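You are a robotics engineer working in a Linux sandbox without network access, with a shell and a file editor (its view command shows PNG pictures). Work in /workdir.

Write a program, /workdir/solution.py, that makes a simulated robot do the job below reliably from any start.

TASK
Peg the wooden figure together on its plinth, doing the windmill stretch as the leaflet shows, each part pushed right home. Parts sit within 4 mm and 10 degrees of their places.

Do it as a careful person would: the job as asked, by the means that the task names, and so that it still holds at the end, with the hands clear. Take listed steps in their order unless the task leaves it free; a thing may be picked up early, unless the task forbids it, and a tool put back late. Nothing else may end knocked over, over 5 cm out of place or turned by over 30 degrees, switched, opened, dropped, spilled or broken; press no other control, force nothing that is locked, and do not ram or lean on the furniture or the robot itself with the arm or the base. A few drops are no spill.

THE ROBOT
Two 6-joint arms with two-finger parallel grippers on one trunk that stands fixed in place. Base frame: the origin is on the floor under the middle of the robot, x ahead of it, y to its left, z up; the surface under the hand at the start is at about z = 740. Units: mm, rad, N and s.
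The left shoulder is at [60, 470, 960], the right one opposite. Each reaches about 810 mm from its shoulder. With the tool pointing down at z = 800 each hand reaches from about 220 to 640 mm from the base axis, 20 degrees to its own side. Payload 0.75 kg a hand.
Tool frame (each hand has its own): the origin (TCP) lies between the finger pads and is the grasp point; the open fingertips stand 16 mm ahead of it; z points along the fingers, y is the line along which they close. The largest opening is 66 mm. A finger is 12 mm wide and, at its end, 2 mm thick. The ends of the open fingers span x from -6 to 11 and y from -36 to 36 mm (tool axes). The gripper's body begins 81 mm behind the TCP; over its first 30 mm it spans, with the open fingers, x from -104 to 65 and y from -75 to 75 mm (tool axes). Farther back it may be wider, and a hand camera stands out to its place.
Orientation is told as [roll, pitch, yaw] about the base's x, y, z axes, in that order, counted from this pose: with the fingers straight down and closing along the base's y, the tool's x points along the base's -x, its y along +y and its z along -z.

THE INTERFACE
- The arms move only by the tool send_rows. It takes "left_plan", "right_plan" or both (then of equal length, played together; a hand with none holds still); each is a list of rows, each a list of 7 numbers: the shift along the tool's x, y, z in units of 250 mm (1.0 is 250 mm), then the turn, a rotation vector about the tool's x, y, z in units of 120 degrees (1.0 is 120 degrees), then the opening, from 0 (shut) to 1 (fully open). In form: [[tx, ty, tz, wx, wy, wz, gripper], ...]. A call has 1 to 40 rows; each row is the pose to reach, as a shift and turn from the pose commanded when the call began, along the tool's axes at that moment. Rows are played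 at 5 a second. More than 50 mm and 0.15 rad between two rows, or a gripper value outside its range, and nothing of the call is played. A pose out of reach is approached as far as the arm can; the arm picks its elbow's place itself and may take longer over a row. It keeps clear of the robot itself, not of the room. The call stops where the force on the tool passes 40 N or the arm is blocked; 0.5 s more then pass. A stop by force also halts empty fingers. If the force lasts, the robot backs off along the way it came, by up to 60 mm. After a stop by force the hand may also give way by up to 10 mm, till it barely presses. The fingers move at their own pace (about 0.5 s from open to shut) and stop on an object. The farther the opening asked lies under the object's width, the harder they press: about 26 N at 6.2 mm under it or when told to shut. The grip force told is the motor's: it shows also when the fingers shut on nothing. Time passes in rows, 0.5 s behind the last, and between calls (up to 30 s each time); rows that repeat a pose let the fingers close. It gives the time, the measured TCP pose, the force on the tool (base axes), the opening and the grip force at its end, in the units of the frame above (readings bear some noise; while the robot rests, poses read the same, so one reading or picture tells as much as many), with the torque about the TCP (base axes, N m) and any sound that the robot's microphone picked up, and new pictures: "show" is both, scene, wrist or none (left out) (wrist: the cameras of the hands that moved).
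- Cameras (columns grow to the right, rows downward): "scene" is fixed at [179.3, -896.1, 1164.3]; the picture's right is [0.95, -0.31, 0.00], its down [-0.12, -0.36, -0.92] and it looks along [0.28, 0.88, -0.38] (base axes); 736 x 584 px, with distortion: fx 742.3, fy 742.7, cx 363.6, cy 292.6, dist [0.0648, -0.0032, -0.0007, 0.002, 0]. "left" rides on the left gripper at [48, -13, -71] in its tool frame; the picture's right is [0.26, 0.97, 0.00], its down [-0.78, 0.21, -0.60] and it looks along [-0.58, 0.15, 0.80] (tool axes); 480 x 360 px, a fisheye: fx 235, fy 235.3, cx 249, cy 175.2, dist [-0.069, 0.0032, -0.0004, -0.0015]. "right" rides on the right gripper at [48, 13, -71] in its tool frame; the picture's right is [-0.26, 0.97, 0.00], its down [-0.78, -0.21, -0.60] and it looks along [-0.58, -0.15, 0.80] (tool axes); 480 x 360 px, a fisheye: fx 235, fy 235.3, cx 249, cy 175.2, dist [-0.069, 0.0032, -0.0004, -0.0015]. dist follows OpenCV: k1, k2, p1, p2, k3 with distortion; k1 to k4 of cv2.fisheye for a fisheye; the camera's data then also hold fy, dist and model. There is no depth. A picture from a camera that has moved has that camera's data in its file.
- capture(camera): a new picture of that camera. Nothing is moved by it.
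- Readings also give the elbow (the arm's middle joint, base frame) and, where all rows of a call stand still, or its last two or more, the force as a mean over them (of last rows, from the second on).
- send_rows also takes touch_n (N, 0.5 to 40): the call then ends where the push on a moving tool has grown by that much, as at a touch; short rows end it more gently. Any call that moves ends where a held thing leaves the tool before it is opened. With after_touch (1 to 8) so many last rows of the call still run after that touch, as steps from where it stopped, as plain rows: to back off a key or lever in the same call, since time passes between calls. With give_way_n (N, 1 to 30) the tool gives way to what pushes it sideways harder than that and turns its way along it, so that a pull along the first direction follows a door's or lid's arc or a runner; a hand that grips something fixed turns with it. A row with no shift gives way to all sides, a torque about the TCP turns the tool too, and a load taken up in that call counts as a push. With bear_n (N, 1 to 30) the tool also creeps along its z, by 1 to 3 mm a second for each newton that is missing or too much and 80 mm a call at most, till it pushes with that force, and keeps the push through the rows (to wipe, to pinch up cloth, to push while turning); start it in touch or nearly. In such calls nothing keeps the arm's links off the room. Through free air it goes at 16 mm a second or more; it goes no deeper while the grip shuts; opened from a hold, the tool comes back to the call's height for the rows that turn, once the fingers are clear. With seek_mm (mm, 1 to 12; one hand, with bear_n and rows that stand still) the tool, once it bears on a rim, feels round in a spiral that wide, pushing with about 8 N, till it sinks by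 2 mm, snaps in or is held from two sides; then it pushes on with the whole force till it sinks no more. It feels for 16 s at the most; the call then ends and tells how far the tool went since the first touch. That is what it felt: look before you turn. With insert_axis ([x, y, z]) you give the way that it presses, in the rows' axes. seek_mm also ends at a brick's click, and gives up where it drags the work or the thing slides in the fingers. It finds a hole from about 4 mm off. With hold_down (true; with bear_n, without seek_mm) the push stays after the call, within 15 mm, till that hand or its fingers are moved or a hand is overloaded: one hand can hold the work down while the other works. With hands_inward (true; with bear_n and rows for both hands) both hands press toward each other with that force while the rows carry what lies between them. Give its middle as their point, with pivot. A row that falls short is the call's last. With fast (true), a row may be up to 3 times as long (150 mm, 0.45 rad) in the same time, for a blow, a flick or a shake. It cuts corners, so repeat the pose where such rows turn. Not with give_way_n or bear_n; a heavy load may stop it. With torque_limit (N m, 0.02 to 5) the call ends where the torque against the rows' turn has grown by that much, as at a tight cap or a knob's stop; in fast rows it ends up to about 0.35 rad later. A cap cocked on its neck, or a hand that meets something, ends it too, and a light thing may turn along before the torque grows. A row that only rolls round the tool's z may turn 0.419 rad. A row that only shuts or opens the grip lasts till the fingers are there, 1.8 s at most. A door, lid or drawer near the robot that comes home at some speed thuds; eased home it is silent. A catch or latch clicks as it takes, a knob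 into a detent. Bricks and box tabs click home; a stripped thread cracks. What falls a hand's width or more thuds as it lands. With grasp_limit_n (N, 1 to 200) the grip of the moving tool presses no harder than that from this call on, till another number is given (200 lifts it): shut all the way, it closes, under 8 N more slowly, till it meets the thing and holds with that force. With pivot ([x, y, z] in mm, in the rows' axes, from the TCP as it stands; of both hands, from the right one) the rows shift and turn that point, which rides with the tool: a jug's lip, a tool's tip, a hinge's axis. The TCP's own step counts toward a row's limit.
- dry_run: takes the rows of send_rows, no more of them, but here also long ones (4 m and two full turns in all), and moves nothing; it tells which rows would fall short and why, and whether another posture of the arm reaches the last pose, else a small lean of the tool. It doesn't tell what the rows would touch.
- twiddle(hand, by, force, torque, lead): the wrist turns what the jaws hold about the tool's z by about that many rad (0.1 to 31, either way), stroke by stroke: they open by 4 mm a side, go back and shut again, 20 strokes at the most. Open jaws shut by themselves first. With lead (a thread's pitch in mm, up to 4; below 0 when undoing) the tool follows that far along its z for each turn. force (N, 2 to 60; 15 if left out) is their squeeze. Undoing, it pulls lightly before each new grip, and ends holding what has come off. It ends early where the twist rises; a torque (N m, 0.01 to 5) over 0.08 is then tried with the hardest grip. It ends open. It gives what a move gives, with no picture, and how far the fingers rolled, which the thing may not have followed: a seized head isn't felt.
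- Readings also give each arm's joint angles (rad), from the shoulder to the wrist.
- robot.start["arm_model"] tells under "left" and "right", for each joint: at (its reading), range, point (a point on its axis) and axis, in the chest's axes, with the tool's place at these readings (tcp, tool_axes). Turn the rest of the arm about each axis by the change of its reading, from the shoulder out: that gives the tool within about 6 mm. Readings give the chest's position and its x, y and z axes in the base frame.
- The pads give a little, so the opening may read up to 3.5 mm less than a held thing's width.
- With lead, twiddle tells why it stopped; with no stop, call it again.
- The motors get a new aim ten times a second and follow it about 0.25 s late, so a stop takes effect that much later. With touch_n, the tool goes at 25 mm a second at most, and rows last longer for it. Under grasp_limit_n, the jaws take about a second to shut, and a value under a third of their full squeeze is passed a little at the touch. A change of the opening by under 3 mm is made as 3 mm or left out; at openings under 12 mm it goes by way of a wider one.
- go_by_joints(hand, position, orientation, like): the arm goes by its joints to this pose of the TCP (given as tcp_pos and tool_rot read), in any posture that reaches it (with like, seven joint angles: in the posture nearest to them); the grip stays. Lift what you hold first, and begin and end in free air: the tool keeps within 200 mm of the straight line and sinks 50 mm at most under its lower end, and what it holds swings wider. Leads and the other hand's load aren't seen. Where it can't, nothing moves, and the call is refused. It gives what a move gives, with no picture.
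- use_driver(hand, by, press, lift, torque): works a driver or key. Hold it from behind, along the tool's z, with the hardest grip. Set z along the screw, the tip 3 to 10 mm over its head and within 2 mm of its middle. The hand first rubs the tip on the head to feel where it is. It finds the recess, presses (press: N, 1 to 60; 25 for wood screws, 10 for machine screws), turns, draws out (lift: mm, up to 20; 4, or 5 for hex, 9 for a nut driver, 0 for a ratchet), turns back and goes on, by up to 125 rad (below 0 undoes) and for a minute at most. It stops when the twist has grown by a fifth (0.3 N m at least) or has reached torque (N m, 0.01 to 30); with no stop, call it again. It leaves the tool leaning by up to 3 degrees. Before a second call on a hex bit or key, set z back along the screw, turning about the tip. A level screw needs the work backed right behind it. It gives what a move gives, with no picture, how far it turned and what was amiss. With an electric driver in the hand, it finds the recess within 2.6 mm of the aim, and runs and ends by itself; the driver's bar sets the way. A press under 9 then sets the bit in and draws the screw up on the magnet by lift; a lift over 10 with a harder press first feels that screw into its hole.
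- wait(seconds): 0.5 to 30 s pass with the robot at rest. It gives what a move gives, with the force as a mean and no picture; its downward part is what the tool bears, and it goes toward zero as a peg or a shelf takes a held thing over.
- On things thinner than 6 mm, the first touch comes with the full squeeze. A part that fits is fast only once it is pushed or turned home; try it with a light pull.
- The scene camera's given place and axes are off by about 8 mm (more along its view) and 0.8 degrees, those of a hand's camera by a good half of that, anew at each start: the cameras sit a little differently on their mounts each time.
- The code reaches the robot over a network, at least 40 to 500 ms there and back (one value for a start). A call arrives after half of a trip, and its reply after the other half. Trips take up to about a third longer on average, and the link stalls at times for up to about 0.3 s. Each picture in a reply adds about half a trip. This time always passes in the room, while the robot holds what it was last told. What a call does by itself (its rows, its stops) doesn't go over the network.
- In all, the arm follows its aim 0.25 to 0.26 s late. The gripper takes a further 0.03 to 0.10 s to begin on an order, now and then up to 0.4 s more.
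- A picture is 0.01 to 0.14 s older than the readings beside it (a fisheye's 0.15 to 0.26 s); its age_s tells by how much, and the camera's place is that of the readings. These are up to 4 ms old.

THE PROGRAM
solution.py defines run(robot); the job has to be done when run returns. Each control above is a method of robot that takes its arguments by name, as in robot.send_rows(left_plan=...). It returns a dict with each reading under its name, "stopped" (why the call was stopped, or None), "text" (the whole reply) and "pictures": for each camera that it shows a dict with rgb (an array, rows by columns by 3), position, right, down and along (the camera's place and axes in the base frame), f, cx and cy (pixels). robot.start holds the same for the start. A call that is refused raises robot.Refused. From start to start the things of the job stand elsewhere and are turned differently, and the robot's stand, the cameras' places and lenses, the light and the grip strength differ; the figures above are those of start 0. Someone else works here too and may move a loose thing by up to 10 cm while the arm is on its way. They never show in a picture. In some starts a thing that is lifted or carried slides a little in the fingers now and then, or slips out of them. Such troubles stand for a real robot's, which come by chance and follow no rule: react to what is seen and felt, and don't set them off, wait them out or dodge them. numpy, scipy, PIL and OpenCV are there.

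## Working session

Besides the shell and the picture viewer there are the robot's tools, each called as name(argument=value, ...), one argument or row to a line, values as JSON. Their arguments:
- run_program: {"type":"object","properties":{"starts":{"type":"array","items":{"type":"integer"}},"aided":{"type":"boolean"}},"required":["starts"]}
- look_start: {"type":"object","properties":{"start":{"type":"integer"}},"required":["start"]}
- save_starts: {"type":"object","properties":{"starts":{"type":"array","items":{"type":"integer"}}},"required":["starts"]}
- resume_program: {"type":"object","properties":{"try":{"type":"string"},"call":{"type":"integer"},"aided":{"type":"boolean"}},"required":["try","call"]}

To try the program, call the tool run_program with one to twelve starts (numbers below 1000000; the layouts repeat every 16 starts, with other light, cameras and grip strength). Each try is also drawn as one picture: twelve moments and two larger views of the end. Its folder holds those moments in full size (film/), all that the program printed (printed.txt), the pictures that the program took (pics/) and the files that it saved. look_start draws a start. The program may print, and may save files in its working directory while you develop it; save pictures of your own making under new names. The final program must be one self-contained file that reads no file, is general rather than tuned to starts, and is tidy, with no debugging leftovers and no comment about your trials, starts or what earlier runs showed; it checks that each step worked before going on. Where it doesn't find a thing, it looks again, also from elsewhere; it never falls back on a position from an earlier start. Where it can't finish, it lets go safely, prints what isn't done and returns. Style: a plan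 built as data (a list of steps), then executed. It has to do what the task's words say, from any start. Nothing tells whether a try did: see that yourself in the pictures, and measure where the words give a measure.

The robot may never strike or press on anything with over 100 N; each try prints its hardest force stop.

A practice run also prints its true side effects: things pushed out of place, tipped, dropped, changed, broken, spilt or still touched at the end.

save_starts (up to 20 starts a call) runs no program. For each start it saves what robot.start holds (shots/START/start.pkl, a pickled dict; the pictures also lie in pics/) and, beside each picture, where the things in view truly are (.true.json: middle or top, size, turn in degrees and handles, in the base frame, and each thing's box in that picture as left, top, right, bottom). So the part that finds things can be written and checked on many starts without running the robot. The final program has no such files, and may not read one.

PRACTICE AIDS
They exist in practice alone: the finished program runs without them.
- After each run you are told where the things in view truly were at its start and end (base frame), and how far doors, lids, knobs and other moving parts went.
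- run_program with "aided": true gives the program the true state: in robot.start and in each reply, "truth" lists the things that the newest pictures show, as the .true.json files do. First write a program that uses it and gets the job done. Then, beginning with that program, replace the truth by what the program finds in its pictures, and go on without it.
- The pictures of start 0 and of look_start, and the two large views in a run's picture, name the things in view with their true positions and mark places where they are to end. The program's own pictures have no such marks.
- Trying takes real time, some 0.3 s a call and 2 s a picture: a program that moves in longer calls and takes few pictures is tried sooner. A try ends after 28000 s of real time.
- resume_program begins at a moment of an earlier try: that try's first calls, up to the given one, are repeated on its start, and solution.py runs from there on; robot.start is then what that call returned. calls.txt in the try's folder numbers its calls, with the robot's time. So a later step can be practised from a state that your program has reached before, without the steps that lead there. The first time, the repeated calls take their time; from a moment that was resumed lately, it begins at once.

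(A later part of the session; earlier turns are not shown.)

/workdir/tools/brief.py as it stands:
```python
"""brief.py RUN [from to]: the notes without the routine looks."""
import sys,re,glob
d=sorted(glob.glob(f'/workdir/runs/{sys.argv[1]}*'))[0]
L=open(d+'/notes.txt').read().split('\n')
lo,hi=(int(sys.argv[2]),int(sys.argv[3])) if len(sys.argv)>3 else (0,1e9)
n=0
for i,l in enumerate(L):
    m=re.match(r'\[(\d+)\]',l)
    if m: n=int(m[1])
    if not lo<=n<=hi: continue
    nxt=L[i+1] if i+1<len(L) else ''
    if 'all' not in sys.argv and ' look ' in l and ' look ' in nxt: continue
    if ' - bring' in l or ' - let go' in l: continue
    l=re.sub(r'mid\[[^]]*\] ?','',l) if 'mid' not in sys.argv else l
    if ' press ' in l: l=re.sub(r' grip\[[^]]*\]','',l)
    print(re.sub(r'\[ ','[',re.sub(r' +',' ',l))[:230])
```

```bash
cd /workdir && wc -l dev/*.py && ls runs | tail -8 && python3 tools/brief.py 020 426 999 | cut -c1-170 | head -120
```

```text
   172 dev/arm.py
   112 dev/belief.py
  1856 dev/built.py
   223 dev/cam.py
    70 dev/exp1.py
   304 dev/find.py
   232 dev/geom.py
   177 dev/handle.py
   118 dev/harness.py
   152 dev/holds.py
   147 dev/job.py
    88 dev/kit.py
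    78 dev/lib.py
   129 dev/room.py
    39 dev/tap.py
   120 dev/world.py
  4017 total
016_start18
016_start24
017_start18
018_start21
018_start37
019_start21
019_start37
020_start18
[426] look 15/137 17/105 trunk rel[-0.6 2.4 16.7 -0.3 -0.7 0.1] grip[-37.6 -0.5 15.4 0.3 -36.4 -0.6] true [404 -173 977] yaw-1 tilt8 foot907 BAD hip bl:0/51 thigh:2/38 th
[426] REFIT 0.70
[426] look 97/139 78/101 trunk rel[8.7 2.3 12.7 -7.7 0.1 -0.8] grip[-47.7 -0.6 15.6 0.9 -43.8 0.3] true [404 -173 977] yaw-1 tilt8 foot907 BAD hip bl:0/49 thigh:2/37 thig
[427] press [-3.9 -1.5 11.1] open 64.1 trunk rel[0.9 3.3 16.4 -1.5 -1.1 -0.4]
[428] press [-3.7 -1.7 10. ] open 64.1 trunk rel[-1.6 2.5 16.5 -0.8 -0.9 0.1]
[429] press [-0.4 0.5 11.1] open 64.1 trunk rel[-2.1 2.5 16.3 -0.7 -0.9 0.2]
[430] press [-1.1 -0.4 12.6] open 64.1 trunk rel[-3.4 2.7 16.2 -0.6 -0.8 0.3]
[431] press [0.2 0.2 0.2] open 64.1 trunk rel[-3.2 2.5 16.3 -0.5 -0.7 0.4]
[445] look 89/121 77/106 trunk rel[-0.4 -0.3 18.6 -0.1 -0.2 0.2] grip[-53.3 -0.4 15.3 1.1 -47.7 1.5] true [404 -176 978] yaw1 tilt0 foot919 BAD hip bl:1/51 thigh:5/39 thi
[446] press [10.3 3.5 8.7] open 64.1 trunk rel[5.8 -0.7 2.5 -1.1 -0.4 -0.1]
[447] press [8.9 3.4 6.6] open 63.7 trunk rel[11.6 -0.2 0.8 -2. -0.8 -1. ]
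[448] press [4.2 1.4 5.7] open 63.7 trunk rel[17.5 -2.5 -0.7 -3. -0.7 -1.3]
[449] press [5.6 3.1 10.7] open 63.4 trunk rel[22.3 -1.6 -3. -4. -0.8 -1.6]
[450] press [6.4 2.9 4.1] open 63.4 trunk rel[23. -1.2 -3.5 -4.2 -0.9 -1.7]
[452] look 53/133 13/82 trunk rel[20.1 -1.4 -4.9 -3.5 -0.4 -2.8] grip[-51.6 -0.9 18. 1.5 -47.1 2.7] true [425 -179 966] yaw-1 tilt6 foot898 BAD hip bl:2/34 thigh:0/33
[452] REFIT 0.54
[455] look 19/111 trunk rel[0.2 -2.8 8.5 1.4 1.5 0. ] grip[-38.9 -0.7 6.8 1.7 -37.5 0.6] true [407 -177 966] yaw-1 tilt5 foot900 
[455] REFIT 0.61
[461] look 81/113 78/101 trunk rel[-0. -0.9 16. -0.2 0.5 -0.2] grip[-47.6 -0.6 8.6 1.4 -43.5 1.8] true [404 -176 975] yaw0 tilt1 foot916 
[462] press [7.2 5. 7.5] open 63.4 trunk rel[0.4 0.5 0.3 0. -0.2 0.3]
[463] press [4.8 3.8 9.4] open 63.4 trunk rel[0.3 0.6 0.2 0.1 -0.2 0.2]
[465] look 85/116 81/107 trunk rel[-0.2 0.6 0.2 0.5 -0.2 0.3] grip[-47.1 -0.6 8.8 1.4 -43.1 1.8] true [405 -175 960] yaw1 tilt0 foot901 BAD hip bl:8/35
[467] plinth [0.9 -0.5 0.3 -0. -0. -0.2] true [410 -175 763] yaw0 tilt0 foot749
[470] look 
[470] == take wristband arm right tilt 60 at (0, 0, 62) t=662 -> seat
[482] look 91/104 wristband arm grip[-1.4 0.6 -0.4 0.2 0.4 0.6] true [560 -431 846] yaw0 tilt0 foot781 
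[482] holds 19.4 grip [33.0, 33.1]
[489] look 95/107 wristband arm rel[0.8 -0.1 20.1 -0.3 -0.3 59.8] grip[-1.4 0.6 -0.2 0.4 0.3 0.9] true [366 -175 1091] yaw57 tilt1 foot1027 
[490] press [-2.3 -2.9 5.8] open 19.4 wristband arm rel[1.5 0.5 0.4 -0.4 -0.1 60. ]
[491] press [-1.1 -2. 11.7] open 19.4 wristband arm rel[0.9 0.1 0.3 -0.2 -0. 60.1]
[492] press [-1.2 -2.8 6.2] open 19.4 wristband arm rel[1.1 0.6 0.3 -0.4 -0.1 60.2]
[494] look 95/109 67/70 wristband arm rel[0.5 0.2 0.2 0.2 0.2 60.3] grip[-1.2 0.4 -0.7 0.4 0.9 0.7] true [366 -174 1071] yaw57 tilt0 foot1007 
[496] plinth [0.8 -0.4 0.3 -0. -0. -0.2] true [410 -175 763] yaw0 tilt0 foot749
[499] look 
[499] == take head right tilt 45 at (0, 0, 26) t=702 -> seat
[501] look 49/57 head tilt0.2 true [549 -166 780] yaw219 tilt0 foot749 BAD plinth:35/120
[501] RECONSIDER plinth [0. -0. 0.] 0.29 120
[503] look 43/50 head tilt0.2 true [549 -166 780] yaw219 tilt0 foot749 BAD plinth:11/97
[503] RECONSIDER plinth [0. -0. -0.] 0.11 97
[505] look 41/53 head tilt0.2 true [549 -166 780] yaw219 tilt0 foot749 BAD plinth:19/78
[505] RECONSIDER plinth [-0. 0. 0.] 0.24 78
[507] look 41/52 head tilt0.2 true [549 -166 780] yaw219 tilt0 foot749 BAD plinth:15/75
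[507] RECONSIDER plinth [-0. 0. 0.] 0.20 75
[509] look 46/59 head tilt0.1 true [549 -166 780] yaw219 tilt0 foot749 BAD plinth:18/71
[509] RECONSIDER plinth [0. 0. 0.] 0.25 71
[516] look 41/46 head grip[0.8 0.3 0.5 -0. 0.4 0.7] true [548 -167 809] yaw218 tilt0 foot778 
[516] holds 41.4 grip [33.0, 33.3]
[524] look 30/45 head rel[-0.7 0. 16.7 0.2 -0.3 30.2] grip[1.1 0.2 0.3 0.3 1. 0.1] true [290 -175 957] yaw-8 tilt89 foot931 
[525] press [0.2 0.8 -0.5] open 41.4 head rel[1.2 1.4 -0.2 -0.1 -0.2 29.7]
[526] press [0.7 0.8 -0.6] open 41.4 head rel[2.1 1.2 -2. -0.4 -0.4 29.9]
[527] press [-0.9 0.3 -0.8] open 41.4 head rel[2.8 -0.3 -5.7 -0.7 -0.1 30.1]
[528] press [-0.5 1.5 -0.1] open 41.4 head rel[5.3 -2. -10.1 -1.4 0.2 30.1]
[529] press [-0.6 0.9 0.1] open 41.4 head rel[5.5 -1.8 -10.5 -1.4 0.2 30.1]
[540] look 22/43 head rel[-0.3 0.6 14. -0.1 0. 30. ] grip[1.6 0.2 -0.3 0.2 1.2 0.2] true [292 -174 954] yaw41 tilt99 foot926 
[541] press [-0.4 -0.4 -0.1] open 41.4 head rel[-2.8 0.7 -0.2 0.2 -0.4 30.4]
[542] press [0.2 -0.1 -0.9] open 41.4 head rel[-2.3 -0.2 -2.4 0.1 -0.1 30.4]
[543] press [0.2 1. -1.9] open 41.4 head rel[-1.6 -1.9 -5.8 -0.3 0.1 30.6]
[544] press [0.2 0.1 -1.8] open 41.4 head rel[-1.2 -3. -8.9 -0.7 0.3 30.8]
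[545] press [1. -0.9 -0.1] open 41.0 head rel[-3.7 -2.7 -9.6 -0.6 0.4 31.2]
[552] look 15/42 head rel[-2.7 0.8 15.9 -0.2 -0.2 30.7] grip[2.5 -0.1 2.3 0.1 3.7 0.1] true [288 -175 953] yaw64 tilt109 foot920 
[552] REFIT 0.51
[558] look 19/49 head rel[-1.9 -0. 13.1 -0.2 0.3 30.1] grip[5.8 -0.4 -7.9 11.3 22.7 7.3] true [293 -176 953] yaw28 tilt102 foot919 
[558] REFIT 0.65
[562] look 26/49 head rel[-1.6 0.5 12.5 0.1 -0.5 30.5] grip[7. 0.7 -12.9 -6. 33.9 -1.4] true [294 -175 954] yaw85 tilt99 foot927 BAD trunk:3/42
[563] press [1.3 -0.6 -1.4] open 41.0 head rel[-1.9 1.6 2.9 0.7 0.2 29.9]
[564] press [2. 1.2 -0.3] open 41.0 head rel[-1.3 -1.8 -3.3 0. 0.5 30.1]
[565] press [0.8 0.8 -0.5] open 41.0 head rel[0.2 -4.5 -8.8 -1. 0.7 30.4]
[566] press [-0.1 0.7 -2.2] open 41.0 head rel[1.3 -7.2 -14. -1.5 1. 30.3]
[567] press [2.1 -0.1 -0.9] open 41.0 head rel[1.5 -7. -14. -1.3 1.4 30.1]
[569] look 16/29 9/26 head rel[-0.1 -6.3 -14.1 -6.3 2.5 30.2] grip[7. 0.2 -11.1 -6.1 39. -1.3] true [320 -181 955] yaw87 tilt104 foot926 BAD trunk:14/82 hip bl:1/35 pegge
[570] TROUBLE the head does not go on
[571] look 
[571] TROUBLE no head is to be seen
[572] look 
[572] TROUBLE no head is to be seen
[572] Traceback (most recent call last):
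 File "/workdir/dev/harness.py", line 113, in run_logged
 else: job.work()
 ~~~~~~~~^^
 File "/workdir/dev/built.py", line 1841, in work
 self.advance(step)
 ~~~~~~~~~~~~^^^^^^
 File "/workdir/dev/harness.py", line 51, in new
 r=old(*a,**k)
 File "/workdir/dev/built.py", line 1803, in advance
 leg = self.early_leg(step) or self.next_leg(step)
 ~~~~~~~~~~~~~^^^^^^
 File "/workdir/dev/built.py", line 1776, in next_leg
 raise Trouble(f'no {step.kind} is to be seen')
built.Trouble: no head is to be seen
```

```bash
cd /workdir && cat dev/geom.py dev/cam.py dev/kit.py
```

```text
import copy

import cv2
import numpy as np
from scipy import ndimage
from scipy.sparse.csgraph import dijkstra
from scipy.spatial.distance import cdist
from scipy.spatial.transform import Rotation


# ---------------------------------------------------------------- frames

def unit(v):
    v = np.asarray(v, float)
    return v / np.maximum(np.linalg.norm(v, axis=-1, keepdims=True), 1e-12)


def turn(vector):
    return cv2.Rodrigues(np.asarray(vector, float))[0]


def turn_of(R):
    return Rotation.from_matrix(R[:3, :3]).as_rotvec()


def spun(angle, i, j):
    """The rotations by these angles that take axis i toward axis j."""
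    R = np.zeros(np.shape(angle) + (3, 3))
    R[..., 3 - i - j, 3 - i - j] = 1
    R[..., i, i] = R[..., j, j] = np.cos(angle)
    R[..., j, i], R[..., i, j] = np.sin(angle), -np.sin(angle)
    return R


def rot_x(angle):
    return spun(angle, 1, 2)


def rot_y(angle):
    return spun(angle, 2, 0)


def rot_z(angle):
    return spun(angle, 0, 1)


def frame(p=(0, 0, 0), R=np.eye(3)):
    T = np.zeros(np.broadcast_shapes(np.shape(p)[:-1], np.shape(R)[:-2]) + (4, 4))
    T[..., :3, :3], T[..., :3, 3], T[..., 3, 3] = R, p, 1
    return T


def inverse(T):
    return np.linalg.inv(T)


def carry(T, points):
    """The points, given in frame T, in outer axes; a stack of frames gives a stack of sets of points."""
    moved = np.asarray(points, float) @ np.swapaxes(T[..., :3, :3], -1, -2)
    return moved + (T[..., None, :3, 3] if moved.ndim > T.ndim - 1 else T[..., :3, 3])


def shifted(T, shift):
    return frame(T[..., :3, 3] + shift, T[..., :3, :3])


def nudged(T, step):
    """T shifted by step[:3] and turned about its own origin by step[3:], in outer axes."""
    return frame(T[..., :3, 3] + step[:3], turn(step[3:]) @ T[..., :3, :3])


def gap(T, S):
    """The step that nudges S into T."""
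    return np.r_[T[:3, 3] - S[:3, 3], turn_of(T[:3, :3] @ S[:3, :3].T)]


def lever(arm):
    """Turns the nudge of a frame into the nudge of another that rides on it this far away."""
    A = np.eye(6)
    A[:3, 3:] = np.cross(np.eye(3), arm).T
    return A


# ---------------------------------------------------------------- shapes

GREEN, WHITE, WOOD, BLACK, BLUE, NAVY, BROWN, HAIR = range(8)


def oval(a, b, power=2.0, at=(0, 0), count=32):
    t = np.arange(count) * 2 * np.pi / count
    c, s = np.cos(t), np.sin(t)
    r = (np.abs(c) ** power + np.abs(s) ** power) ** (-1 / power)
    return np.c_[at[0] + a * r * c, at[1] + b * r * s]


def oblong(a, b, at=(0, 0)):
    return np.array([[a, b], [-a, b], [-a, -b], [a, -b]], float) + at


class Loft:
    """A solid through flat outlines stacked along the z of its own frame."""

    def __init__(self, levels, outlines, colours, place=np.eye(4)):
        self.levels, self.outlines = np.array(levels, float), np.array(outlines, float)
        self.colours = np.broadcast_to(colours, len(levels) - 1)
        self.place = place


def lathe(profile, colours, place=np.eye(4), count=32):
    return Loft([z for z, _ in profile], [oval(r, r, count=count) for _, r in profile], colours, place)


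def block(a, b, low, high, colour, at=(0, 0)):
    return Loft([low, high], [oblong(a, b, at)] * 2, colour)


def spread(a, b, spacing, counts=None):
    """Points along the segments a-b, and the segment that each belongs to."""
    n = np.maximum(1, np.round(np.linalg.norm(b - a, axis=1) / spacing)).astype(int) if counts is None else counts
    index = np.repeat(np.arange(len(a)), n)
    t = (np.arange(len(index)) - np.repeat(np.cumsum(n) - n, n) + 0.5) / n[index]
    return a[index] + (b - a)[index] * t[:, None], index, n


class Shape:
    """A union of lofts, as edge samples (for outlines), skin samples and a distance grid."""

    def __init__(self, lofts, spacing=2.0, cell=1.0, like=None):
        self.lofts, self.spacing, self.cell = lofts, spacing, cell
        a, b, normals, colours = (np.concatenate(x) for x in zip(*map(self._edges, lofts)))
        self.points, index, self.counts = spread(a, b, spacing, like and like.counts)
        self.normals, self.colours, self.tangents = normals[index], colours[index], unit(b - a)[index]
        self.low, self.high = a.min(0), a.max(0)
        self.centre = (self.low + self.high) / 2
        self.radius = np.linalg.norm(a - self.centre, axis=1).max()
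        self._grid = None

    @staticmethod
    def _edges(loft):
        m, k = loft.outlines.shape[:2]
        ring = np.dstack([loft.outlines, np.repeat(loft.levels[:, None], k, 1)])
        after = np.roll(ring, -1, 1)
        side = unit(np.cross(after[1:] - ring[:-1], ring[1:] - after[:-1]))
        cap = np.tile([0, 0, 1.0], (1, k, 1))
        faces = np.concatenate([-cap, side, cap])
        paint = np.repeat(np.r_[loft.colours[0], loft.colours, loft.colours[-1]][:, None], k, 1)
        a = np.concatenate([ring, ring[:-1]]).reshape(-1, 3)
        b = np.concatenate([after, ring[1:]]).reshape(-1, 3)
        normals = np.stack([np.concatenate([faces[:-1], np.roll(side, 1, 1)]),
                            np.concatenate([faces[1:], side])], 2).reshape(-1, 2, 3)
        colours = np.stack([np.concatenate([paint[:-1], paint[1:-1]]),
                            np.concatenate([paint[1:], paint[1:-1]])], 2).reshape(-1, 2)
        return carry(loft.place, a), carry(loft.place, b), normals @ loft.place[:3, :3].T, colours

    def _build_grid(self):
        self.corner = self.low - 12 * self.cell
        size = np.ceil((self.high - self.low) / self.cell).astype(int) + 25
        solid = np.zeros(size, bool)
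        cells = np.indices(size, np.float32).reshape(3, -1).T * self.cell + self.corner
        for loft in self.lofts:
            p = carry(inverse(loft.place), cells)
            flat = loft.outlines.reshape(-1, 2)
            near = np.flatnonzero((p[:, 2] >= loft.levels[0]) & (p[:, 2] <= loft.levels[-1])
                                  & (p[:, :2] >= flat.min(0)).all(1) & (p[:, :2] <= flat.max(0)).all(1))
            p, inside = p[near], np.ones(len(near), bool)
            corners = loft.outlines.transpose(1, 2, 0)
            x0, y0 = (np.interp(p[:, 2], loft.levels, c) for c in corners[-1])
            for corner in corners:
                x1, y1 = (np.interp(p[:, 2], loft.levels, c) for c in corner)
                inside &= (x1 - x0) * (p[:, 1] - y0) >= (y1 - y0) * (p[:, 0] - x0)
                x0, y0 = x1, y1
            solid.flat[near[inside]] = True
        out, within = ndimage.distance_transform_edt(~solid), ndimage.distance_transform_edt(solid)
        self._grid = (np.where(solid, 0.5 - within, out - 0.5) * self.cell).astype(np.float32)

    def distance(self, points):
        """Signed distance of points (own frame) from the surface; rough when far outside."""
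        if self._grid is None:
            self._build_grid()
        at = (points - self.corner) / self.cell
        held = np.clip(at, 0, np.array(self._grid.shape) - 1)
        i = np.rint(held).astype(int)
        return self._grid[i[..., 0], i[..., 1], i[..., 2]] + np.linalg.norm(at - held, axis=-1) * self.cell * 0.7

    def specks(self, count):
        """About this many points spread over the visible surface, with their normals and colours."""
        normals = unit(self.normals.sum(1))
        bare = np.flatnonzero((self.distance(self.points + 2.5 * normals) > 0.5) & (self.colours[:, 0] == self.colours[:, 1]))
        chosen, far = [], np.full(len(bare), np.inf)
        for _ in range(count):
            chosen.append(bare[np.argmax(far)])
            far = np.minimum(far, np.linalg.norm(self.points[bare] - self.points[chosen[-1]], axis=1))
        return self.points[chosen], normals[chosen], self.colours[chosen, 0]

    def hides(self, points, eye, depth=0.4):
        """Which points (own frame) this shape hides from the eye."""
        ray = eye - points
        length = np.linalg.norm(ray, axis=1)
        ray = ray / length[:, None]
        with np.errstate(divide='ignore', invalid='ignore'):
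            t0, t1 = (self.low - points) / ray, (self.high - points) / ray
        enter = np.maximum(np.nanmax(np.minimum(t0, t1), 1), 1.5 * self.cell)
        leave = np.minimum(np.nanmin(np.maximum(t0, t1), 1), length)
        hidden = np.zeros(len(points), bool)
        live = np.flatnonzero(enter < leave)
        t = enter[live]
        while len(live):
            d = self.distance(points[live] + ray[live] * t[:, None])
            hit = d < -depth * self.cell
            hidden[live[hit]] = True
            t = t + np.maximum(d, 1.5 * self.cell)
            go_on = ~hit & (t < leave[live])
            live, t = live[go_on], t[go_on]
        return hidden

    def outline(self, eye):
        """Edge samples that show as an outline or a change of colour from the eye (own frame).

        Gives their indices, the way across each edge, and the colours behind and beyond it (-1: anything).
        """
        ray = unit(eye - self.points)
        facing = np.einsum('nij,nj->ni', self.normals, ray)
        rim = facing[:, 0] * facing[:, 1] < 0
        seam = (facing > 0.12).all(1) & (self.colours[:, 0] != self.colours[:, 1])
        i = np.flatnonzero(rim | seam)
        facing, normals, rim = facing[i], self.normals[i], rim[i]
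        across = unit(np.cross(self.tangents[i], ray[i]))
        outward = np.einsum('nij,ni->nj', normals, np.abs(facing[:, ::-1]))
        onward = np.cross(normals[:, 1], self.tangents[i])
        across *= np.sign(np.einsum('ni,ni->n', across, np.where(rim[:, None], outward, onward)))[:, None]
        behind = np.where(rim & (facing[:, 1] > 0), self.colours[i, 1], self.colours[i, 0])
        return i, across, behind, np.where(rim, -1, self.colours[i, 1])
from geom import *

# ---------------------------------------------------------------- pictures

# Log brightness, red against blue and greenness of each material, counted from the kit board's green.
TINT_AXES = np.array([[1 / 3, 1 / 3, 1 / 3], [1, 0, -1], [-0.5, 1, -0.5]], np.float32)
TINTS = {
    GREEN: ((-0.05, 0.00, 0.000), (0.30, 0.06, 0.030)),
    WHITE: ((0.45, 0.08, -0.110), (0.25, 0.06, 0.028)),
    WOOD: ((0.05, 0.60, -0.030), (0.35, 0.17, 0.035)),
    BLACK: ((-0.90, 0.03, -0.110), (0.38, 0.07, 0.028)),
    BLUE: ((-0.05, -0.72, -0.080), (0.35, 0.19, 0.035)),
    NAVY: ((-0.60, -0.44, -0.200), (0.38, 0.15, 0.035)),
    BROWN: ((-0.50, 0.52, -0.110), (0.35, 0.15, 0.040)),
    HAIR: ((-0.68, 0.30, -0.150), (0.33, 0.09, 0.030)),
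}
# What each material may pass for in shadow or in bright light.
AKIN = np.eye(len(TINTS), dtype=np.float32)
for pair, share in {(WOOD, BROWN): 0.9, (WOOD, HAIR): 0.4, (BROWN, WOOD): 0.8, (BROWN, HAIR): 0.8, (HAIR, BROWN): 0.7,
                    (HAIR, BLACK): 0.4, (BLACK, HAIR): 0.5, (NAVY, BLUE): 0.8, (NAVY, BLACK): 0.2, (BLUE, NAVY): 0.8}.items():
    AKIN[pair] = share


def sample(image, pixels):
    pixels = pixels.astype(np.float32)
    return cv2.remap(image, pixels[..., 0], pixels[..., 1], cv2.INTER_LINEAR, borderMode=cv2.BORDER_REPLICATE)


def told_pose(picture):
    u, _, vt = np.linalg.svd(np.column_stack([picture[k] for k in ('right', 'down', 'along')]))
    return frame(picture['position'], u @ vt)


class View:
    """A picture with its lens and the camera's frame (x right, y down, z along)."""

    STEP = [0.2, 0.4, 0.4, 0, -0.4, -0.4, -0.2]

    def __init__(self, picture, camera, green=None):
        self.camera, self.pose = camera, camera.pose
        self.rgb = np.asarray(picture['rgb'])
        self.fisheye = picture.get('model') == 'fisheye'
        self.focal = np.array([picture['f'], picture.get('fy', picture['f'])], float)
        self.middle = np.array([picture['cx'], picture['cy']], float)
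        self.dist = np.r_[picture.get('dist', []), np.zeros(5)]
        height, width = self.rgb.shape[:2]
        self.clear = np.zeros((height, width), np.uint8)
        self.clear[3:-3, 3:-3] = 1
        if self.fisheye:
            y, x = np.ogrid[:height, :width]
            self.clear[np.hypot(x - self.middle[0], y - self.middle[1]) > 0.96 * self.focal[0]] = 0
        self.smooth = cv2.GaussianBlur(self.rgb.astype(np.float32), (0, 0), 0.7)
        self._classify(green)

    def _classify(self, green):
        tint = np.log(self.smooth + 10) @ TINT_AXES.T
        self.green = green
        if green is None:
            pool, self.green = tint[::2, ::2][self.clear[::2, ::2] > 0], np.array([4.5, 0.08, 0.125])
            for width in (0.3, 0.15, 0.1):
                near = (np.abs(pool - self.green) < (0.8, width, 0.05)).all(1)
                if near.sum() > 400:
                    self.green = np.median(pool[near], 0)
        tint -= self.green.astype(np.float32)
        odds = np.empty((len(TINTS), *tint.shape[:2]), np.float32)
        for colour, (mean, deviation) in TINTS.items():
            far = np.square((tint - np.float32(mean)) / np.float32(deviation)).sum(-1)
            odds[colour] = (1 + far / 6) ** -4.5 * (3e-4 / np.prod(deviation)) ** 0.5
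        self.chance = odds / (odds.sum(0) + 3e-4)
        self.akin = np.tensordot(AKIN, self.chance, 1)

    def lens(self, p):
        x, y, z = p[..., 0], p[..., 1], p[..., 2]
        k = self.dist
        if self.fisheye:
            r = np.maximum(np.hypot(x, y), 1e-9)
            t = np.minimum(np.arctan2(r, z), 1.6)
            s = t * t
            scale = t * (1 + s * (k[0] + s * (k[1] + s * (k[2] + s * k[3])))) / r
            u, v = x * scale, y * scale
        else:
            z = np.maximum(z, 1e-3)
            x, y = np.clip(x / z, -1.5, 1.5), np.clip(y / z, -1.5, 1.5)
            s = x * x + y * y
            scale = 1 + s * (k[0] + s * (k[1] + s * k[4]))
            u = x * scale + 2 * k[2] * x * y + k[3] * (s + 2 * x * x)
            v = y * scale + k[2] * (s + 2 * y * y) + 2 * k[3] * x * y
        return np.stack([u, v], -1) * self.focal + self.middle

    def project(self, points):
        return self.lens((points - self.pose[:3, 3]) @ self.pose[:3, :3])

    def rays(self, pixels):
        K = np.array([[self.focal[0], 0, self.middle[0]], [0, self.focal[1], self.middle[1]], [0, 0, 1]])
        pixels = np.asarray(pixels, float).reshape(-1, 1, 2)
        if self.fisheye:
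            flat = cv2.fisheye.undistortPoints(pixels, K, self.dist[:4])
        else:
            flat = cv2.undistortPoints(pixels, K, self.dist[:5])
        return unit(np.c_[flat[:, 0], np.ones(len(flat))]) @ self.pose[:3, :3].T

    def cells(self, pixels):
        """Row and column of the pixels; those outside the picture fall on its masked border."""
        height, width = self.clear.shape
        return (np.clip(np.rint(pixels[..., 1]), 0, height - 1).astype(int),
                np.clip(np.rint(pixels[..., 0]), 0, width - 1).astype(int))

    def shows(self, pixels):
        return self.clear[self.cells(pixels)] > 0

    def covers(self, thing):
        """Whether the thing may lie within the picture's cone."""
        way = thing.middle - self.pose[:3, 3]
        far = np.linalg.norm(way)
        if far < thing.shape.radius:
            return True
        return np.arccos(way @ self.pose[:3, 2] / far) - np.arcsin(thing.shape.radius / far) < 1.0

    def mask(self, points, margin):
        """Takes the hull of these points' images out of the picture."""
        hull = cv2.convexHull(np.rint(self.project(points)).astype(np.int32))
        cv2.fillConvexPoly(self.clear, hull, 0)
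        cv2.polylines(self.clear, [hull], True, 0, 2 * margin + 1)

    def mask_balls(self, balls):
        for centre, radius in zip((balls[:, :3] - self.pose[:3, 3]) @ self.pose[:3, :3], balls[:, 3]):
            far = np.linalg.norm(centre)
            if centre[2] > 0.3 * far > 0.3 * radius:
                size = 1.15 * self.focal[0] * np.arcsin(radius / far) + 2
                cv2.circle(self.clear, tuple(np.rint(self.lens(centre)).astype(int).tolist()), int(size), 0, -1)

    def slope(self, points, normals):
        """How far the points' images move along their normals for each millimetre that they move."""
        moved = self.project(points[:, None] + np.r_[np.zeros((1, 3)), np.eye(3) * 0.01])
        return np.einsum('nij,nj->ni', moved[:, 1:] - moved[:, :1], normals) * 100

    def find_edges(self, pixels, normals, behind, beyond, reach):
        """Looks along each normal for the change from one colour to the other; gives offsets and their worth."""
        steps = np.arange(-reach - 4, reach + 5)
        line = pixels[:, None] + normals[:, None] * steps[:, None]
        rows, columns = self.cells(line)
        clear = self.clear[rows, columns].astype(np.float32)
        change = 0
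        for chance in (self.chance, self.akin):
            own = chance[behind[:, None], rows, columns]
            own = np.where((beyond >= 0)[:, None], (own - chance[beyond[:, None], rows, columns]) * 0.65, own)
            change = np.maximum(change, ndimage.correlate1d(own, self.STEP, axis=1))
        ground = self.chance[GREEN, rows, columns] * ((beyond < 0) & (behind != GREEN))[:, None]
        change = np.maximum(change, ndimage.correlate1d(-ground, self.STEP, axis=1))
        change *= ndimage.minimum_filter1d(clear, 7, axis=1)
        best = 4 + np.argmax((change * np.exp(-0.7 * (steps / (reach + 1)) ** 2))[:, 4:-4], 1)
        worth = change[np.arange(len(best)), best]
        offset = steps[best].astype(float)
        fine = np.arange(-3, 3.1, 0.5)
        for _ in range(3):
            strip = sample(self.smooth, pixels[:, None] + normals[:, None] * (offset[:, None] + fine)[..., None])
            step = strip[:, 10] - strip[:, 2]
            rise = np.maximum(np.einsum('nkc,nc->nk', strip[:, 2:] - strip[:, :-2], step), 0) ** 2
            rise *= np.exp(-0.5 * (fine[1:-1] / 1.8) ** 2)
            offset += np.clip(1.3 * (rise @ fine[1:-1]) / (rise.sum(1) + 1e-6), -1, 1)
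        worth = np.clip((worth - 0.15) * 2, 0, 1) * np.clip((np.linalg.norm(step, axis=1) - 5) / 20, 0, 1)
        return offset, worth * (np.abs(offset - steps[best]) < 2.2)


def unhidden(view, points, blockers):
    """Which of the points the view has in plain sight."""
    eye = view.pose[:3, 3]
    seen = np.flatnonzero(view.shows(view.project(points)))
    for blocker in blockers:
        ray, middle = points[seen] - eye, blocker.middle - eye
        along = np.clip(ray @ middle / np.square(ray).sum(1), 0, 1)
        near = np.flatnonzero(np.square(ray * along[:, None] - middle).sum(1) < blocker.shape.radius ** 2)
        if len(near):
            seen = np.delete(seen, near[blocker.hides(points[seen[near]], eye)])
    return seen


class Trace:
    """Where a picture shows the edges of a thing, searched as far from their place as the covariance allows."""

    FLAWS = np.diag(np.square([0.15, 0.15, 0.15, 0.002, 0.002, 0.002]))

    def __init__(self, view, thing, blockers, covariance, reach):
        self.view, self.thing = view, thing
        eye, pose = view.pose[:3, 3], thing.pose
        index, across, behind, beyond = thing.shape.outline(carry(inverse(pose), eye))
        points, across = carry(pose, thing.shape.points[index]), across @ pose[:3, :3].T
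        pixels = view.project(points)
        keep = unhidden(view, points, blockers)
        past = points[keep] + unit(points[keep] + 1.5 * across[keep] - eye) * 2 * thing.shape.radius + 1.5 * across[keep]
        keep = keep[(behind[keep] != thing.shape.lofts[0].colours[0]) | ~thing.hides(past, eye)]
        keep = keep[np.unique(np.floor(pixels[keep] / 3) @ (1, 4096) + 0.1 * behind[keep], return_index=True)[1]]
        points, across, pixels = points[keep], across[keep], pixels[keep]
        along = view.project(points + 0.1 * np.cross(across, unit(eye - points))) - pixels
        normals = unit(along[:, ::-1] * (1, -1))
        self.normals = normals * np.sign(((view.project(points + 0.1 * across) - pixels) * normals).sum(1))[:, None]
        slope = view.slope(points, self.normals)
        self.leeway = np.hypot(1.2, 0.4 * np.linalg.norm(slope, axis=1))
        self.slopes = np.c_[slope, np.cross(points - pose[:3, 3], slope)]
        self.points, self.found, self.worth, self.reach = thing.shape.points[index[keep]], pixels, np.zeros(0), 0
        if len(keep):
            scatter = np.sqrt(np.abs(((self.slopes @ covariance) * self.slopes).sum(1)))
            self.reach = int(np.clip(2.5 * np.percentile(scatter, 80), 3, reach))
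            offset, self.worth = view.find_edges(pixels, self.normals, behind[keep], beyond[keep], self.reach)
            self.found = pixels + self.normals * offset[:, None]

    def misses(self):
        return ((self.view.project(carry(self.thing.pose, self.points)) - self.found) * self.normals).sum(1)

    def matches(self):
        """How many of the edge points were found where they should be."""
        return int(((np.abs(self.misses()) < self.leeway) & (self.worth > 0.2)).sum())

    def evidence(self, sharpness):
        """Weight matrix and gradient of the misses against a nudge of the thing, allowing for blur and model flaws."""
        miss = self.misses()
        weight = self.worth / (1 + (miss / np.maximum(0.7 * self.leeway, sharpness * self.reach)) ** 2) ** 2 / (1 + self.reach ** 2 / 4)
        weighted = self.slopes * weight[:, None]
        swell, softness = weighted.sum(0), weight.sum() + 0.4 ** -2
        information = weighted.T @ self.slopes - np.outer(swell, swell) / softness
        gradient = weighted.T @ miss - swell * (weight @ miss) / softness
        damping = np.linalg.inv(np.eye(6) + information @ self.FLAWS)
        return damping @ information, damping @ gradient
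from cam import *

# ---------------------------------------------------------------- the kit and the hands, as shapes

# A part's frame lies in the mouth of its hole (between the two of the hip block), with z up the hole.
PEG_LENGTH = 11
BOARD_THICKNESS = 9
BOARD_MIDDLE, BOARD_HALF = np.array([25, 0]), np.array([170, 300])
STUBS = [(15, 260), (15, -250), (5, -150), (-75, 150), (-75, -250), (-85, 245), (-90, -150),
         (140, 265), (150, -255), (50, 175), (140, -112), (140, -178)]
ALONG_X = frame(R=np.array([[0, 0, 1], [1, 0, 0], [0, 1, 0.0]]))


def peg(z, at=(0, 0)):
    return lathe([(z, 3.9), (z + 10.1, 3.9), (z + 10.9, 3.1)], WOOD, frame([*at, 0]), 16)


def limb(levels, radii, colours):
    return lathe(list(zip(levels, radii)), colours)


def board_lofts():
    slab = Loft([-BOARD_THICKNESS, -0.8, 0], [oblong(*BOARD_HALF, BOARD_MIDDLE)] * 3, [BROWN, GREEN])
    post = lathe([(0, 8.7), (60.5, 8.7)], WOOD, frame([150, 175, 0]), 16)
    stubs = [(*at, 0) for at in STUBS] + [(150, 175, 60.5)]
    return [slab, post] + [lathe([(0, 3.3), (6.4, 3.3)], WOOD, frame(at), 12) for at in stubs]


def plinth_lofts():
    squares = [block(3.9, 3.9, 18, 29, WOOD, (55, y)) for y in (33, -33)]
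    return [block(95, 75, 0, 15.3, BROWN), block(85, 65, 15.3, 18.1, BLACK), peg(18, (-45, 0))] + squares


def shoe_lofts():
    sole, ankle = oval(31.1, 15, 2.7, (-14, 0)), oval(12.2, 11.5, 2.7, (0.5, 0))
    return [Loft([0, 4.2, 12.6, 24], [sole, sole, sole, ankle], [WHITE, BLUE, BLUE]), peg(24)]


def hip_lofts():
    halves = [(21.9, 53.9), (22.1, 54.9), (22.6, 55.5), (22.9, 54.6), (21.4, 50.7), (20.1, 44.3)]
    return [Loft([0, 4, 12, 22, 30, 34.3], [oval(a, b, 3.2, count=48) for a, b in halves], BLACK), peg(34)]


def trunk_lofts():
    def body(sections, power):
        outlines = [oval(half, (top - low) / 2, power, (0, (top + low) / 2), 48) for _, half, low, top in sections]
        return Loft([section[0] for section in sections], outlines, NAVY, ALONG_X)

    chest = body([(-22.8, 11.8, 44.2, 71.6), (-15.8, 23.3, 20.5, 93.5), (-13.8, 24.9, 18.8, 94), (10, 26.7, 18.6, 97.7),
                  (30.2, 28.7, 24.6, 95.6), (51.1, 32.2, 30.9, 93.5), (73.5, 41, 40.1, 94.5)], 3.2)
    seat = body([(73.5, 40.8, 60.4, 92.5), (85, 41.1, 60.8, 90.7), (99, 41.3, 60.8, 87.9), (110.4, 38.2, 60.8, 84.4),
                 (117.5, 36, 60.8, 80.9), (124.7, 26, 60.8, 69)], 4.6)
    neck = ALONG_X @ frame([0, 57, 0])
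    return [chest, seat, limb([0, 20, 87, 106.3], [15.4, 17.4, 18.3, 16], NAVY), peg(106),
            lathe([(-28.3, 8.9), (-20, 8.9)], WOOD, neck, 16), lathe([(-44.9, 3.1), (-44.1, 3.9), (-28.3, 3.9)], WOOD, neck, 16)]


def finger_lofts(side):
    sections = [(-70, -18.8, 17.3, 9.5, 24.8), (-52, -23.3, 22.8, 6.8, 27.6), (-48, -25.3, 26.5, 6.5, 27.3),
                (-43, -25.1, 26.3, 6.6, 26.1), (-38, -22.6, 24.8, 5.9, 24.7), (-33, -20.6, 20.9, 5.3, 23),
                (-25, -17.2, 16.6, 4.3, 21.2), (-10, -12.2, 13.5, 2.9, 14.8), (3, -7.2, 11, 1.5, 8.7),
                (16, -1.6, 8.8, -0.4, 2.1)]
    outlines = [oblong((x1 - x0) / 2, (y1 - y0) / 2, ((x0 + x1) / 2, side * (y0 + y1) / 2))
                for _, x0, x1, y0, y1 in sections]
    return [Loft([section[0] for section in sections], outlines, BLACK)]


SHAPES = {
    'board': Shape(board_lofts(), 4, 3),
    'plinth': Shape(plinth_lofts(), 2, 1.5),
    'shoe': Shape(shoe_lofts()),
    'shin': Shape([limb([0, 12, 28, 44, 56, 66.2], [10.3, 10.4, 13, 15.6, 14.5, 13.4], WOOD), peg(66)]),
    'thigh': Shape([limb([0, 12, 26, 42, 58, 70.2], [13.9, 15.2, 17, 19.1, 20.3, 20.2], BLACK), peg(70)]),
    'hip block': Shape(hip_lofts()),
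    'pegged arm': Shape([limb([0, 4, 12, 20, 28, 34, 46, 58, 68, 78, 88, 100, 114, 126, 134.3],
                              [13.1, 14.2, 14, 12.2, 8.7, 8, 9.3, 11, 11.1, 9.7, 10.2, 11.7, 12.8, 12.4, 12.3],
                              WOOD), peg(134)]),
    'trunk': Shape(trunk_lofts(), 2, 1.5),
    'wristband arm': Shape([limb([0, 10, 24, 38, 50, 62, 76, 86.6, 92.6, 95, 101, 107, 114, 121, 126, 128],
                                 [11.9, 12.4, 12.6, 11.1, 9.6, 11, 10, 8.8, 8, 7.6, 9.5, 11.8, 11.3, 9.7, 6.5, 3.6],
                                 [WOOD] * 7 + [BLACK] + [WOOD] * 7)]),
    'head': Shape([limb([0, 4, 10, 16, 24, 28, 34, 40, 45, 52, 57, 60, 62],
                        [7.7, 13.7, 18.1, 20.5, 21.3, 20.8, 19.5, 16.7, 12.1, 10.2, 9.9, 7.8, 4.1],
                        [WOOD] * 4 + [HAIR] * 8)]),
    'finger +': Shape(finger_lofts(1)),
    'finger -': Shape(finger_lofts(-1)),
}
ROUND = {'shin', 'thigh', 'pegged arm', 'wristband arm', 'head'}
```

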